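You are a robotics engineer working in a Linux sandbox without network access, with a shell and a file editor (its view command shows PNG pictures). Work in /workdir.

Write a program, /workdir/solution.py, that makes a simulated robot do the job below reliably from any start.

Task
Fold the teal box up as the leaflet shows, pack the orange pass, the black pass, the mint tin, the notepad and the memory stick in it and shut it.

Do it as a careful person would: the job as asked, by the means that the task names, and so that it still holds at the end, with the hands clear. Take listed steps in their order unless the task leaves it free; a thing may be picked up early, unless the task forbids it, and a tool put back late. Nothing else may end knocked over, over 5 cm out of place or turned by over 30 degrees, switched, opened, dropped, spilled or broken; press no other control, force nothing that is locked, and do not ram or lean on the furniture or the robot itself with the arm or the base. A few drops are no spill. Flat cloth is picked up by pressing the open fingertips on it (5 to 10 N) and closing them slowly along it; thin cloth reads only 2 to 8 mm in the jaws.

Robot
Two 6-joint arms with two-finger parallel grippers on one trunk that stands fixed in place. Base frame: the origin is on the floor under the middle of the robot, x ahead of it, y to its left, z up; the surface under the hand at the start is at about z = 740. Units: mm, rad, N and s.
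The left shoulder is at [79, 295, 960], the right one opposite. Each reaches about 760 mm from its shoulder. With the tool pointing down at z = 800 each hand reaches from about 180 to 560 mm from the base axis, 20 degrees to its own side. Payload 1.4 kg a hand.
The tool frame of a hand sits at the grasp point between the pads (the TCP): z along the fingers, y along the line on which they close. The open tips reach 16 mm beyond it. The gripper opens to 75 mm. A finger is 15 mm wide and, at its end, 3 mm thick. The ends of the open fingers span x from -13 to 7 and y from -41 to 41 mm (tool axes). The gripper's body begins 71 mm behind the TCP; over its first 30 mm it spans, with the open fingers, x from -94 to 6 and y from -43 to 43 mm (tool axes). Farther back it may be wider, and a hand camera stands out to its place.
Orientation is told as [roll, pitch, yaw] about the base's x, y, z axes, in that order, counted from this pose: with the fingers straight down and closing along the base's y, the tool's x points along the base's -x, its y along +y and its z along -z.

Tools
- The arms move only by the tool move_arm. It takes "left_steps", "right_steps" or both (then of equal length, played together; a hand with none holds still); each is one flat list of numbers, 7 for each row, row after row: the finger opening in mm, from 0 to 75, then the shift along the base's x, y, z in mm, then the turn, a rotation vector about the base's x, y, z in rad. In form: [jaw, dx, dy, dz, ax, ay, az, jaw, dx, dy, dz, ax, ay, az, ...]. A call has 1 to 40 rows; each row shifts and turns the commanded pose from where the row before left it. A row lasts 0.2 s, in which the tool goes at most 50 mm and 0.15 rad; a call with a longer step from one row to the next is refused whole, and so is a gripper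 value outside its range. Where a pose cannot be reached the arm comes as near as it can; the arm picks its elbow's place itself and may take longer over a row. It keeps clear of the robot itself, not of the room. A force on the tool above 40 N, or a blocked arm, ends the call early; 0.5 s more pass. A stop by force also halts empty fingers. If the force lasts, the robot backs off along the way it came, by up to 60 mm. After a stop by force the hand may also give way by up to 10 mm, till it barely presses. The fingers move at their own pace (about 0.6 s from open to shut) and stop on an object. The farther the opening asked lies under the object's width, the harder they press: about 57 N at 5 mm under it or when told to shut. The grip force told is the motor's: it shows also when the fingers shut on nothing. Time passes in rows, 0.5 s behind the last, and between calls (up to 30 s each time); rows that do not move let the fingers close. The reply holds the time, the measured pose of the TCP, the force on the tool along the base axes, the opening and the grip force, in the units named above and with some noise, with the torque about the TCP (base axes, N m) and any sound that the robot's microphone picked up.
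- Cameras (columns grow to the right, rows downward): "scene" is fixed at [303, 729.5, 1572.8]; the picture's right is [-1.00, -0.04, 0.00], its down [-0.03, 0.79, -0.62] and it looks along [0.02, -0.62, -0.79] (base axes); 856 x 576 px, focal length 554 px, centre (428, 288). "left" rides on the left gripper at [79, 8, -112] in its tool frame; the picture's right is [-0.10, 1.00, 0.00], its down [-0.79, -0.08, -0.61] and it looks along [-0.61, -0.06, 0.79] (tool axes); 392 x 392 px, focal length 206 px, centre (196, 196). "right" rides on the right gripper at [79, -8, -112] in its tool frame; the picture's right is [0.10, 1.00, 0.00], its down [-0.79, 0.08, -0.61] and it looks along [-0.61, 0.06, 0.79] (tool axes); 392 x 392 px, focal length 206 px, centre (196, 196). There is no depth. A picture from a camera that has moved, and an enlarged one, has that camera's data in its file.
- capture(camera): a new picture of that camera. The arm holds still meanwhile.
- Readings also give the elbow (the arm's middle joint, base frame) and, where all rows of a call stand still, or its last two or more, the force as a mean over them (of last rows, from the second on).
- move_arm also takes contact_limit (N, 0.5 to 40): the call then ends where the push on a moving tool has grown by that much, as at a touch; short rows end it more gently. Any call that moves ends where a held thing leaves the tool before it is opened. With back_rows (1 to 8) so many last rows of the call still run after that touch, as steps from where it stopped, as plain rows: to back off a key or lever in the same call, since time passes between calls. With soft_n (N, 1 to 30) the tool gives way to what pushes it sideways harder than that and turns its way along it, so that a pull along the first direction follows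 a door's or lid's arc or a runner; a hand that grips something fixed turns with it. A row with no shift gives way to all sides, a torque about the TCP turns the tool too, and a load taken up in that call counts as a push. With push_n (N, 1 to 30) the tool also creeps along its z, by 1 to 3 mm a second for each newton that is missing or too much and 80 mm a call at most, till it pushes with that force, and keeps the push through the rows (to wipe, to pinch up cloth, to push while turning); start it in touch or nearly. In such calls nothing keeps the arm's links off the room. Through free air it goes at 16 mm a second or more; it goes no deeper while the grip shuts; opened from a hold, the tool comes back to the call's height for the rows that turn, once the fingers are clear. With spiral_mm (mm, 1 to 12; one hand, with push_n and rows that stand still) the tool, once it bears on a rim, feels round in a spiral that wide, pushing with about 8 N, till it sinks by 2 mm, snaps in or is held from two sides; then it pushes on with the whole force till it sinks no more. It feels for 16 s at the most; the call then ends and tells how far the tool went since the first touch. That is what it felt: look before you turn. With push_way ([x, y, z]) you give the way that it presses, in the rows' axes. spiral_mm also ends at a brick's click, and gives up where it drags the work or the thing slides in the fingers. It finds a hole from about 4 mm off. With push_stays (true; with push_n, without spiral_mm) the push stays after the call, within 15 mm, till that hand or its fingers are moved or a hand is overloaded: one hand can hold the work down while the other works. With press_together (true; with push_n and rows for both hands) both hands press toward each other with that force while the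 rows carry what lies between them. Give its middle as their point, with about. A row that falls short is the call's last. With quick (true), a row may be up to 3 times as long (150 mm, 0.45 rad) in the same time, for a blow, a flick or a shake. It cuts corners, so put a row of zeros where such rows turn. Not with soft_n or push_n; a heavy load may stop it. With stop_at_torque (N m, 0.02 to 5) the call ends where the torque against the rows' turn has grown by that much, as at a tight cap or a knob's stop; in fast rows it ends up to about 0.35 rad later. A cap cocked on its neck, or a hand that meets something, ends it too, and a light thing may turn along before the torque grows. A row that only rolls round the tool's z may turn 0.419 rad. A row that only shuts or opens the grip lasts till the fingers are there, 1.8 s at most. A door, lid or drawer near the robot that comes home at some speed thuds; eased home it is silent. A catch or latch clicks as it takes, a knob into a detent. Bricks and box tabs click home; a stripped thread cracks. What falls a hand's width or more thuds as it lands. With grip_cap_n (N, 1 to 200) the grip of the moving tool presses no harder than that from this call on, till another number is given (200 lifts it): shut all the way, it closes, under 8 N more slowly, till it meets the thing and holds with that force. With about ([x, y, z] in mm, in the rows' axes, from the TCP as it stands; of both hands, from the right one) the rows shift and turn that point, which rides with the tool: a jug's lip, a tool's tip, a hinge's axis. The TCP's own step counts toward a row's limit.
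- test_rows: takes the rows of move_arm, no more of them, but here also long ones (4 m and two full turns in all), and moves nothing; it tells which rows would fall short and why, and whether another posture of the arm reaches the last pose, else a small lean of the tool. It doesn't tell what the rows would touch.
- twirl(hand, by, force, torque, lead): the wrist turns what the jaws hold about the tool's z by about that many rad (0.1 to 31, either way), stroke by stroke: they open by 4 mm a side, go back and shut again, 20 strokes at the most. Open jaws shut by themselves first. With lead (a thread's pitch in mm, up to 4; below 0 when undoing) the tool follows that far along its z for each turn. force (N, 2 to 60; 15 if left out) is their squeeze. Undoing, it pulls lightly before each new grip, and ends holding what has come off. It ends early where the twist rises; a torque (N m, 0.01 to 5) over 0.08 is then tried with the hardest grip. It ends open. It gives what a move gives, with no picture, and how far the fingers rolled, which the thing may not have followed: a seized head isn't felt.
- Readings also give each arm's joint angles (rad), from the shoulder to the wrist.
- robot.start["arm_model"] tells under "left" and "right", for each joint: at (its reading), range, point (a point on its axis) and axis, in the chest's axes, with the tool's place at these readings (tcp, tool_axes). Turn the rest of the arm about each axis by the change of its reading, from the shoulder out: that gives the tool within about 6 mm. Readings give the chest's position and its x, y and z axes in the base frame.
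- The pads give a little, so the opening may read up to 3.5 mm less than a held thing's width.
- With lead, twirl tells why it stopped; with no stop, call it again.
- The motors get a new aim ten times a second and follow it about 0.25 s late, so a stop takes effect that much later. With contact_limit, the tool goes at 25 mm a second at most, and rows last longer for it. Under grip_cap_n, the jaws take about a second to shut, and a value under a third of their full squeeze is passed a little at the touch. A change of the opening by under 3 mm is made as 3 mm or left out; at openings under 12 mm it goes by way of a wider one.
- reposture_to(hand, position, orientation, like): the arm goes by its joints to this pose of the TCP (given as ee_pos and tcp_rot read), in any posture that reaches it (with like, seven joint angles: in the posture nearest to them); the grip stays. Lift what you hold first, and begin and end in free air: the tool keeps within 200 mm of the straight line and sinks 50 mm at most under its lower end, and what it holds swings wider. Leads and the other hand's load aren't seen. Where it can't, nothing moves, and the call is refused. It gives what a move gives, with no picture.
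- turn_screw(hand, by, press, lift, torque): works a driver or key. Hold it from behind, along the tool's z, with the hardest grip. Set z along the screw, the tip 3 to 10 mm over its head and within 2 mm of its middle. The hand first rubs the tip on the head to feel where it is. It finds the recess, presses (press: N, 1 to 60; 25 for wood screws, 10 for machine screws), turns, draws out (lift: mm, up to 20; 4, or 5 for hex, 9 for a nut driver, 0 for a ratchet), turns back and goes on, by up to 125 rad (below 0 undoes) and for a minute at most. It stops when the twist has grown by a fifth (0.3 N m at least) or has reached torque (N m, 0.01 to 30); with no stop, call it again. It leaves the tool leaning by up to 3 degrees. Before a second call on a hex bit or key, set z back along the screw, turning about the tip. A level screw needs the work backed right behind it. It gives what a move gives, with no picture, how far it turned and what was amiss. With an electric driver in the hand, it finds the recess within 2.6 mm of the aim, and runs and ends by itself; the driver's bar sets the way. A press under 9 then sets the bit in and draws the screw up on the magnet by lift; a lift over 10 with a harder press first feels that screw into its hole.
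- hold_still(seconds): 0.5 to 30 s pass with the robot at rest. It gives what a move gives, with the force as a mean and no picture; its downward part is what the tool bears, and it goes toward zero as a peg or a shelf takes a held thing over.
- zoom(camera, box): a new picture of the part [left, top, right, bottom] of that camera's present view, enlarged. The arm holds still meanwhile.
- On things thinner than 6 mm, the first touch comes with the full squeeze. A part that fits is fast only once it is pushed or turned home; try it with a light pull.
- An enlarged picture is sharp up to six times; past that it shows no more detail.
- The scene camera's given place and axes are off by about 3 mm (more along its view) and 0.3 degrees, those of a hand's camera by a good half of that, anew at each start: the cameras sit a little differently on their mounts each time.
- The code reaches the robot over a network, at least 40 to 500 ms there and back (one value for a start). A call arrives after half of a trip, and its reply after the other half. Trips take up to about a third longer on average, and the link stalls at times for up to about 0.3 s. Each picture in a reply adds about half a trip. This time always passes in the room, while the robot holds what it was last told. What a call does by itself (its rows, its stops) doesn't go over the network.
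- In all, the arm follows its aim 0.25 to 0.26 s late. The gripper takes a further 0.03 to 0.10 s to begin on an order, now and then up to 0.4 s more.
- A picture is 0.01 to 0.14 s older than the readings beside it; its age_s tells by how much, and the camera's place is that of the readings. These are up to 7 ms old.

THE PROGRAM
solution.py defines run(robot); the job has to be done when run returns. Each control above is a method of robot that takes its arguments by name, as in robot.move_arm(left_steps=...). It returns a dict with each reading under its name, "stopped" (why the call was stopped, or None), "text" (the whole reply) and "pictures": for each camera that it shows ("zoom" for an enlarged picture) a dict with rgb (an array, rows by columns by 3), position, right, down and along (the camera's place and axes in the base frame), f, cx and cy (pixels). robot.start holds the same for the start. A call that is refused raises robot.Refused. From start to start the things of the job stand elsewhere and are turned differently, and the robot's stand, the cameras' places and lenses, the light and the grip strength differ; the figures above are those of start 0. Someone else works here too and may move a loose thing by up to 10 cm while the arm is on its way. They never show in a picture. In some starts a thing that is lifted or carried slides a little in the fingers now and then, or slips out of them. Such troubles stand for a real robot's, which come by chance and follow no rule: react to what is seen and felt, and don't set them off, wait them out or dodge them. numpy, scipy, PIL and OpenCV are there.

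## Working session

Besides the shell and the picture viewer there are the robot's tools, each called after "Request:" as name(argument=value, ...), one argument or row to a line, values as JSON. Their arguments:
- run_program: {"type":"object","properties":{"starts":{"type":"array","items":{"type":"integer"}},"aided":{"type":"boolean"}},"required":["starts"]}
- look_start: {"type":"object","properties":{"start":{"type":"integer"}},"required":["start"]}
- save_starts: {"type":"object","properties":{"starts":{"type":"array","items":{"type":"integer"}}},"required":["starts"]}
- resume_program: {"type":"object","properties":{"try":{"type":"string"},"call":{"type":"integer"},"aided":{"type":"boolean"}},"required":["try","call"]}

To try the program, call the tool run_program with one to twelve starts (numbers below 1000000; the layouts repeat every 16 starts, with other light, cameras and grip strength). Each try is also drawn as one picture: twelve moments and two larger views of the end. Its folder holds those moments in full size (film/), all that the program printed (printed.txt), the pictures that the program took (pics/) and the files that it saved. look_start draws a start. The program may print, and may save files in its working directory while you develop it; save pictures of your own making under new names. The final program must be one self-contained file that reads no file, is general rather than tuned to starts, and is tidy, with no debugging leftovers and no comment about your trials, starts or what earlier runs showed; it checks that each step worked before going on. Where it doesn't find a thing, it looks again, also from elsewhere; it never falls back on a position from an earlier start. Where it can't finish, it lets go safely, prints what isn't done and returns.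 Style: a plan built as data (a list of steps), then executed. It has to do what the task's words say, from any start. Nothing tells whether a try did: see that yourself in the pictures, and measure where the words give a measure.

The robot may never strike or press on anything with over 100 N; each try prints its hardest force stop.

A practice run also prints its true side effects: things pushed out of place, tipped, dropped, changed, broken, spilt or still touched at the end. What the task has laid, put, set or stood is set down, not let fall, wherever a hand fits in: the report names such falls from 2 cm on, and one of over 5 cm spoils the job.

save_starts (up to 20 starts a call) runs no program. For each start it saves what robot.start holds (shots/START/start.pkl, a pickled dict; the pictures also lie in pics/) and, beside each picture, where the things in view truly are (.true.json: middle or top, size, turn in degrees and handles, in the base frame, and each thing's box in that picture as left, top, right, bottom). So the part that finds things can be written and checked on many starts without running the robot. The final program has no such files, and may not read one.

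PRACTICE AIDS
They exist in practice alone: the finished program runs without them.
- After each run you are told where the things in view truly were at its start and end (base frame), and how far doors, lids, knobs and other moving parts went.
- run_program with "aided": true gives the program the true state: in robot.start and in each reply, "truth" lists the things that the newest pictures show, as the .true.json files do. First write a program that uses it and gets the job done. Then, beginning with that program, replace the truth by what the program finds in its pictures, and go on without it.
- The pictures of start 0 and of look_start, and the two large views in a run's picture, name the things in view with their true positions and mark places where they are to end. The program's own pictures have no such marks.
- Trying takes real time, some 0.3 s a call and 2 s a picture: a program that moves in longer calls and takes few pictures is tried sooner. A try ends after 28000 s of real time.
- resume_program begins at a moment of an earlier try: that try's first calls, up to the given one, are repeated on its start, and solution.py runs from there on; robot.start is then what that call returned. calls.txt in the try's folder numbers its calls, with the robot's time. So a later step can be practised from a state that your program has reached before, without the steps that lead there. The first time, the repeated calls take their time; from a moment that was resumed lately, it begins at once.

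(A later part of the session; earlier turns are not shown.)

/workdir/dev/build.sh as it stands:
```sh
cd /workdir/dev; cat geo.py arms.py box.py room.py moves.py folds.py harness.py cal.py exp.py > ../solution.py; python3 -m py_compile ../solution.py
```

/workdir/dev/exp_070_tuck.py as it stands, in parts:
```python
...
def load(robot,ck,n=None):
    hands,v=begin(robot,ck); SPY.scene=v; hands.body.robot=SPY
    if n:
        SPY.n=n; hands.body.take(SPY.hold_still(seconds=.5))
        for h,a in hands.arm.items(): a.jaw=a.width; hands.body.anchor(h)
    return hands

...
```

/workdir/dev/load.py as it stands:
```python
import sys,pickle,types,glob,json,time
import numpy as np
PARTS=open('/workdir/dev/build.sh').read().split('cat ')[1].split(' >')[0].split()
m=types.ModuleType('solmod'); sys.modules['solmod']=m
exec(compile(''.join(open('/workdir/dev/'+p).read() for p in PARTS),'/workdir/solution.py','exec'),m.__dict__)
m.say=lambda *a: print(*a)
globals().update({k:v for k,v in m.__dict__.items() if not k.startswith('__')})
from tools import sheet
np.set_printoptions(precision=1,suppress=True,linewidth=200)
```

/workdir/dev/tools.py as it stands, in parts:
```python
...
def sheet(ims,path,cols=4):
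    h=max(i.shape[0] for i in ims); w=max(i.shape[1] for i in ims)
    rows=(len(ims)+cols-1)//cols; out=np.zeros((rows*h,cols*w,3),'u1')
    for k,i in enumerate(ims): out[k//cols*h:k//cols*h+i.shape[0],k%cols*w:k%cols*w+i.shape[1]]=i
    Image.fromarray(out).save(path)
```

```bash
cd /workdir/runs; grep -v CHECK 035_start0/log.txt | cut -c1-92 | head -48; echo; grep -v CHECK 053_start0/log.txt | cut -c1-120 | head -48; grep -v CHECK 043_start0/log.txt | cut -c1-120 | head -22
```

```text
[47] choose 0.56 right [-90  12 -40] 1.00
[50] grip 0.0 w 56.2 G 11.4 a -3.0 in [ -3. -29.   7.] F [ 6. -2. 22.] 387.0, -124.  y-2
[51] pry 32.9 w 51.5 G 6.8 a 30.0 in [  0. -29.   8.] F [ 6. -2. 18.] 387.0, -124.  y-2
[53] erect 20.9 w 48.6 G 7.2 a 0.0 in [ -7. -29.   8.] F [ 2. -1. 20.] 379.0, -126.  y-2
[54] turn 51.9 w 47.5 G 11.4 a 32.0 in [ -6. -29.   7.] F [ 2. -1. 20.] 379.0, -126.  y-2
[56] erect 56.8 w 32.0 G 5.8 a 0.0 in [ -5. -31.   7.] F [ 1. -2. 21.] 381.0, -123.  y-5
[57] turn 93.8 w 26.3 G 0.1 a 32.0 in [ -5. -32.   7.] F [ 2. -2. 18.] 381.0, -123.  y-5
[59] erect 85.7 w 14.0 G 9.1 a -5.0 in [-13. -30.   7.] F [ 3. -3. 22.] 380.0, -123.  y-5
[60] turn 120.7 w 9.0 G 3.4 a 31.0 in [-11. -32.   6.] F [-0. -2. 19.] 380.0, -123.  y-5
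[62] over 128.4 w 28.4 G 2.5 a 32.0 in [-37. -32.   6.] F [-1. -2. 19.] 381.0, -123.  y-5
[64] over 129.3 w 31.0 G 1.2 a 32.0 in [-41. -33.   6.] F [-1. -0. 18.] 379.0, -122.  y-5
[67] TRUTH box [377.0, -121.0, 742.0] y-5 t0 Ls0 Rs71 Lf0 Rf0 Rb0 F0 T-0 I-0 B-0
[67] choose 0.56 right [-90   0 -40] 0.60
[69] grip 0.0 w 59.0 G 5.4 a -3.0 in [ -3. -38.   3.] F [-3.  2. 22.] 375.0, -121.  y-5
[70] pry 33.3 w 54.0 G 7.5 a 29.0 in [  1. -38.   5.] F [-7. -0. 20.] 375.0, -121.  y-5
[72] erect 21.2 w 48.6 G 15.5 a -1.0 in [-19. -41.   3.] F [-5.  1. 21.] 396.0, -114.  y-2
[73] turn 52.6 w 46.4 G 14.0 a 29.0 in [-16. -42.   6.] F [-3. -2. 20.] 396.0, -114.  y-2
[75] erect 75.6 w 16.6 G 2.9 a -2.0 in [ -9. -37.   3.] F [-1.  4. 21.] 397.0, -114.  y-2
[76] turn 112.7 w 10.8 G 0.0 a 31.0 in [ -6. -39.   6.] F [-3. -2. 19.] 397.0, -114.  y-2
[78] over 126.8 w 25.9 G 2.0 a 32.0 in [-29. -37.   7.] F [ 0.  0. 20.] 396.0, -114.  y-2
[80] over 125.3 w 30.6 G 0.0 a 32.0 in [-34. -38.   8.] F [-3. -0. 20.] 399.0, -115.  y-2
[83] TRUTH box [402.0, -115.0, 742.0] y-2 t0 Ls68 Rs70 Lf0 Lb0 F0 T0 B0 Lid-0 Lw0
[83] choose 0.15 left [ 90 -12  40] 0.59
[83] route 0.22
[86] grip 0.0 w 50.4 G 9.1 a -3.0 in [-4. 31.  6.] F [ 7.  1. 21.] 403.0, -115.  y-3
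[87] pry 9.6 w 42.8 G 0.1 a 29.0 in [-2. 31.  7.] F [ 3.  3. 21.] 403.0, -115.  y-3
[89] erect 16.5 w 45.7 G 13.0 a 0.0 in [-7. 28.  6.] F [ 3.  1. 20.] 397.0, -113.  y-3
[90] turn 48.3 w 41.4 G 6.4 a 33.0 in [-2. 30.  8.] F [ 2.  1. 20.] 397.0, -113.  y-3
[92] erect 48.4 w 33.8 G 7.9 a 1.0 in [-4. 30.  6.] F [ 0.  0. 22.] 397.0, -113.  y-3
[93] turn 86.7 w 27.4 G 0.0 a 33.0 in [-2. 31.  8.] F [ 2.  1. 18.] 397.0, -113.  y-3
[95] erect 85.9 w 11.9 G 9.8 a -2.0 in [-10.  30.   6.] F [ 5.  0. 21.] 398.0, -113.  y-3
[96] turn 121.4 w 7.9 G 3.6 a 32.0 in [-8. 32.  7.] F [ 0.  2. 20.] 398.0, -113.  y-3
[98] over 162.9 w 14.0 G 16.7 a 27.0 in [-36.  34.   8.] F [-6.  2. 24.] 398.0, -113.  y-3
[101] TRUTH box [396.0, -114.0, 742.0] y-3 t0 Rs70 Lb0 Rb0 B-0 Lid0 Lw0 Rw85 Fl0
[101] choose 0.93 left [ 90   0 -40] 0.97
[104] grip 0.1 w 49.0 G 8.4 a -3.0 in [ -5. -43.   3.] F [-5. -4. 22.] 396.0, -114.  y-3
[105] pry 31.6 w 43.2 G 5.1 a 29.0 in [  1. -44.   5.] F [-5.  1. 17.] 397.0, -114.  y-3
[107] erect 22.3 w 44.6 G 11.6 a 1.0 in [ -8. -46.   3.] F [-5. -4. 23.] 405.0, -112.  y-2
[108] turn 53.9 w 40.0 G 6.0 a 32.0 in [ -3. -46.   6.] F [-5.  1. 20.] 405.0, -112.  y-2
[110] erect 68.3 w 18.7 G 3.5 a -1.0 in [ -6. -45.   3.] F [-2. -2. 20.] 411.0, -110.  y-1
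[111] turn 106.4 w 13.0 G 0.1 a 32.0 in [ -3. -44.   6.] F [-4.  0. 20.] 411.0, -110.  y-1
[113] over 150.0 w 14.0 G 17.3 a 28.0 in [-29. -41.   8.] F [ 4. -1. 20.] 411.0, -110.  y-1
[115] over 161.2 w 14.4 G 17.9 a 26.0 in [-37. -41.   6.] F [ 5. -2. 19.] 413.0, -110.  y-2
[118] TRUTH box [415.0, -110.0, 742.0] y-2 t0 Ls68 Lf0 Lb0 Rb0 B-0 Lid0 Lw87 Rw85 Fl0
[118] choose 0.96 left [-90   0  40] 1.00
[120] grip 0.1 w 54.0 G 3.4 a -3.0 in [-6. 42.  3.] F [ 3.  5. 23.] 414.0, -106.  y-2
[121] pry 34.4 w 48.2 G 7.4 a 27.0 in [-2. 42.  5.] F [-1.  5. 20.] 414.0, -106.  y-2
[123] erect 24.1 w 45.0 G 12.5 a 0.0 in [-12.  43.   3.] F [ 0.  8. 23.] 392.0, -111.  y-6

[208] choose 1.0 right [-30 -40 -90   0   0] 1.00 left [ 60 -30 -90   0   0] 1.00
[216] TRUTH box [418.0, -99.0, 742.0] y-3 t0 Ls95 Lf-40 Rb-26 F0 T0 B-0 Lid0 Rw85 Fl87
[216] choose 0.75 right [315  18 135] 1.00 left [ 90  32 -50] 1.00
[225] Lf=142.2 tip [-82. -63.  36.] lag [3. 2. 1.] trim 3.0 F [-2. -1.  0.]
[226] Lf=142.2 tip [-82. -63.  36.] lag [3. 2. 1.] trim 3.0 F [-0. -0.  1.] 85.1 2.2
[231] TRUTH box [415.0, -100.0, 742.0] y-2 t0 Ls85 Lf85 Rf-22 Lb-40 F-0 T0 I-0 B0 Lw87
[231] choose 0.06 left [ 45  18 270] 0.22 right [-90 -16  70] 0.53
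[240] Lb=153.1 tip [-87.  57.  35.] lag [ 2. -2.  1.] trim 3.0 F [0. 2. 1.]
[241] Lb=153.0 tip [-87.  57.  35.] lag [ 2. -2.  1.] trim 3.0 F [0. 1. 1.] 84.9 2.5
[246] TRUTH box [411.0, -100.0, 742.0] y-3 t0 Ls85 Lf82 Lb91 F0 T0 I-0 B-0 Lid0 Lw87
[246] choose 1.0 right [-30 -40 -90   0   0] 1.00 left [ 60 -30 -90   0   0] 1.00
[254] TRUTH box [343.0, -105.0, 742.0] y0 t0 Ls85 Lf82 F0 T0 B-0 Lid0 Lw87 Rw85 Fl87
[254] choose 0.43 right [315  18  90] 1.00 left [-90 -32  50] 1.00
[263] Rf=142.4 tip [ 81. -61.  38.] lag [-1.  0. -2.] trim 2.0 F [-1. -1.  1.]
[264] Rf=142.2 tip [ 80. -61.  38.] lag [-1.  0. -1.] trim 2.0 F [-2. -2.  1.] 84.3 2.5
[269] TRUTH box [339.0, -105.0, 742.0] y0 t0 Rs84 Lf82 Rf85 Rb-26 F0 T-0 I-0 B0 Rw85
[269] choose 0.38 left [ 45  18 270] 0.64 right [ 90  32 -50] 1.00
[280] Rb=150.4 tip [83. 63. 38.] lag [-2. -6. -2.] trim 5.0 F [-4.  5.  2.]
[281] Rb=150.3 tip [83. 63. 38.] lag [-2. -6. -2.] trim 5.0 F [-4.  4.  2.] 84.4 2.5
[286] TRUTH box [335.0, -106.0, 742.0] y0 t0 Rs85 Rf84 Lb91 Rb90 F0 T-0 B0 Lid-0 Rw85
[286] choose 1.0 right [-30 -40 -90   0   0] 1.00 left [ 60 -30 -90   0   0] 1.00
[294] TRUTH box [380.0, -98.0, 742.0] y0 t0 Ls85 Lf82 Rf84 Rb90 F0 B-0 Lid0 Rw85 Fl86
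[294] choose 0.06 right [ 90  12 -15] 0.48
[298] grip 0.2 0.0 w 63.4 G 7.6 a -2.0 in [ -0. -14.   4.] F [ 1. -5. 25.] 380.0, -104.  y0 
[299] pry 16.4 20.4 w 57.2 G 9.2 a 31.0 in [  5. -15.   6.] F [ 4. -4. 20.] 380.0, -104.  y0 
[300] rest 5.8
[301] grip 1.8 4.0 w 63.0 G 8.1 a -2.0 in [ -1. -14.   4.] F [-1. -5. 26.] 380.0, -108.  y0 
[302] rock 2.7 5.2 w 60.5 G 10.9 a -2.0 in [ -0. -14.   4.] F [ 1. -7. 22.] 380.0, -109.  y0 
[303] rock 3.8 6.4 w 60.1 G 9.1 a -2.0 in [ -0. -14.   4.] F [ 2. -7. 23.] 380.0, -109.  y0 
[304] rock 5.3 8.2 w 59.0 G 11.7 a -2.0 in [  0. -14.   4.] F [ 2. -5. 23.] 380.0, -109.  y0 
[305] rock 8.0 11.1 w 57.6 G 10.6 a -2.0 in [  0. -14.   4.] F [ 1. -6. 25.] 380.0, -109.  y0 
[306] pry 16.7 38.8 w 52.2 G 7.5 a 31.0 in [  6. -14.   6.] F [-1. -6. 20.] 380.0, -109.  y0 
[307] rest 17.3
[308] grip 2.7 14.7 w 61.6 G 10.9 a -2.0 in [ -3. -14.   4.] F [-3. -5. 24.] 381.0, -114.  y0 
[309] rock 8.7 25.7 w 53.3 G 11.0 a -2.0 in [ -1. -13.   4.] F [ 1. -6. 23.] 381.0, -114.  y0 
[310] rock 14.3 33.3 w 44.3 G 1.1 a -3.0 in [ -1. -13.   4.] F [-0. -6. 23.] 381.0, -114.  y0 
[311] shut 20.1 65.4 w 14.8 G 1.9 a -1.0 in [ -1. -14.   4.] F [ 0. -4. 23.] 381.0, -114.  y0 
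[312] pry 65.5 56.5 w 8.6 G 5.0 a 32.0 in [  3. -14.   7.] F [-1. -5. 19.] 381.0, -114.  y0 
[313] rest 63.099999999999994
[317] TRUTH box [381.0, -114.0, 742.0] y0 t0 Ls85 Rs85 Lf82 Rf84 Lb91 Rb89 F-0 T31 I32
[317] choose 0.76 right [90 30  0 25] 0.79 left [-26.  62.  45.   0.   0.] 0.86
[326] F=5.6 T=33.2 I=32.6 tip [ 20. -71.  49.] lag [  5. -16.  -5.] trim 0.0 F [ 0. -1.  0.]
[331] TRUTH box [383.0, -107.0, 742.0] y2 t0 Ls85 Rs85 Lf85 Lb91 Rb89 F4 T25 I24 B0
[331] choose 0.7 right [ 90   0 -20] 0.82 left [26. 62. 90. 34. 25.] 0.90
[338] F=2.6 T=23.4 I=28.5 tip [ -22. -168.   24.] lag [ 2. -4. -2.] trim 0.0 F [-3.  1.  1.] w 7.9 [None, 84.6, 84.6, 84
[339] F=8.4 T=31.3 I=29.6 tip [ -21. -147.   56.] lag [ 1. -1. -0.] trim 0.0 F [-2.  0. -2.] w 38.2 [None, 84.6, 84.6, 8
[340] F=6.9 T=41.8 I=39.4 tip [ -21. -117.   53.] lag [ 1.  4. -1.] trim 0.0 F [ 5. -3. -1.] w 74.9 [None, 84.6, 84.6, 8
[341] F=3.4 T=38.7 I=37.0 tip [ -22. -119.   35.] lag [ 2. 12. 11.] trim 0.0 F [-1. -1.  2.] w 72.0 [None, 84.6, 84.6, 8
[189] choose 0.67 right [-60 -10  18 -45] 1.00 left [-77.  62.  90.  18. -70.] 1.00
[197] Rs=143.8 tip [ 76. -45.  27.] lag [-2. -0.  1.] trim 0.0 F [ 4. -3. 15.]
[202] Rs=151.9 tip [ 75. -43.  22.] lag [-4. -2.  0.] trim 9.0 F [ 5. -4. 21.]
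[203] Rs=151.8 tip [ 75. -43.  22.] lag [-4. -2.  0.] trim 9.0 F [ 6. -4. 21.]
[208] TRUTH box [390.0, -114.0, 742.0] y-6 t0 Ls95 Rs91 Lf-40 Rf-22 Lb-40 Rb-26 F0 B-0 Lw87
[208] choose 0.78 right [315  18 180] 1.00 left [-26.  62.  45.  18. -25.] 1.00
[215] Lf=-0.9 tip [-82. -74.  36.] lag [14.  2. -5.] trim 5.0 F [ 1. -2.  1.]
[216] Lf=-0.9 tip [-82. -73.  36.] lag [12.  7. -5.] trim 5.0 F [ 5. -1. -0.]
[217] Lf=-0.9 tip [-82. -74.  36.] lag [12.  7. -5.] trim 5.0 F [ 2. -2.  0.]
[222] TRUTH box [390.0, -114.0, 742.0] y-6 t0 Ls95 Rs91 Lf-0 Lb-40 Rb-26 F-0 T1 I1 B0
[222] choose 0.79 left [  0  18 225] 0.99 right [-77. -62. -45.  18.  70.] 1.00
[229] Lb=10.9 tip [-93. 126.  40.] lag [ 20. -58.  -9.] trim 8.0 F [-0. 13.  7.]
[231] Lb=10.7 tip [-98.  85.  45.] lag [ 26. -23. -14.] trim 16.0 F [1. 5. 6.]
[232] Lb=9.2 tip [-98.  85.  45.] lag [ 25. -23. -14.] trim 16.0 F [1. 6. 5.]
[237] TRUTH box [397.0, -123.0, 742.0] y-11 t0 Ls95 Lf-0 Lb-1 F1 T1 I1 B-0 Lid-0 Lw87
[237] choose 1.0 right [-30 -40 -90   0   0] 1.00 left [ 60 -30 -90   0   0] 1.00
[245] TRUTH box [331.0, -96.0, 742.0] y0 t0 Ls95 Lf-0 F0 T1 B-0 Lid0 Lw87 Rw85 Fl87
[245] choose 0.97 right [0 0 0] 1.00 left [-26.  62.  90.   0.   0.] 1.00
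[252] Rf=-1.9 tip [ 66. -73.  35.] lag [-4. -7. -3.] trim 5.0 F [-2. -1. -0.]
[253] Rf=-1.9 tip [ 66. -72.  34.] lag [-4. -3. -2.] trim 5.0 F [ 3. -0. -3.]
[254] Rf=-1.9 tip [ 66. -72.  33.] lag [-3. -3. -1.] trim 5.0 F [ 3.  0. -1.]
[259] TRUTH box [331.0, -96.0, 742.0] y0 t0 Ls95 Rs91 Rf-2 Lb-1 Rb-26 F0 T1 I1 B0
```

```bash
cd /workdir/dev; cat > t.py <<'E'
from load import *
V=pickle.load(open('../runs/053_start0/views.pkl','rb'))
print(len(V),[ (v['n'],v['camera'][0]) for v in V][:40], V[2]['picture']['rgb'].shape)
ims=[cv2.resize(v['picture']['rgb'][...,:3],(392,392) if v['camera']!='scene' else (392,270),interpolation=cv2.INTER_AREA) for v in V[3:43:2][:16]]
sheet(ims,'/tmp/a.png',4)
ims=[]
for n in range(16):
    s=pickle.load(open(f'../shots/{n}/start.pkl','rb')); ims.append(cv2.resize(s['pictures']['left']['rgb'][...,:3],(260,260),interpolation=cv2.INTER_AREA))
sheet(ims,'/tmp/b.png',6)
E
python t.py
```

```text
49 [(214, 'l'), (215, 'r'), (216, 's'), (219, 'l'), (220, 'r'), (229, 'l'), (230, 'r'), (231, 's'), (234, 'l'), (235, 'r'), (244, 'l'), (245, 'r'), (246, 's'), (252, 'l'), (253, 'r'), (254, 's'), (257, 'l'), (258, 'r'), (267, 'l'), (268, 'r'), (269, 's'), (272, 'l'), (273, 'r'), (284, 'l'), (285, 'r'), (286, 's'), (292, 'l'), (293, 'r'), (294, 's'), (297, 'r'), (315, 'l'), (316, 'r'), (317, 's'), (320, 'l'), (321, 'r'), (329, 'l'), (330, 'r'), (331, 's'), (334, 'l'), (335, 'r')] (576, 856, 3)
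```

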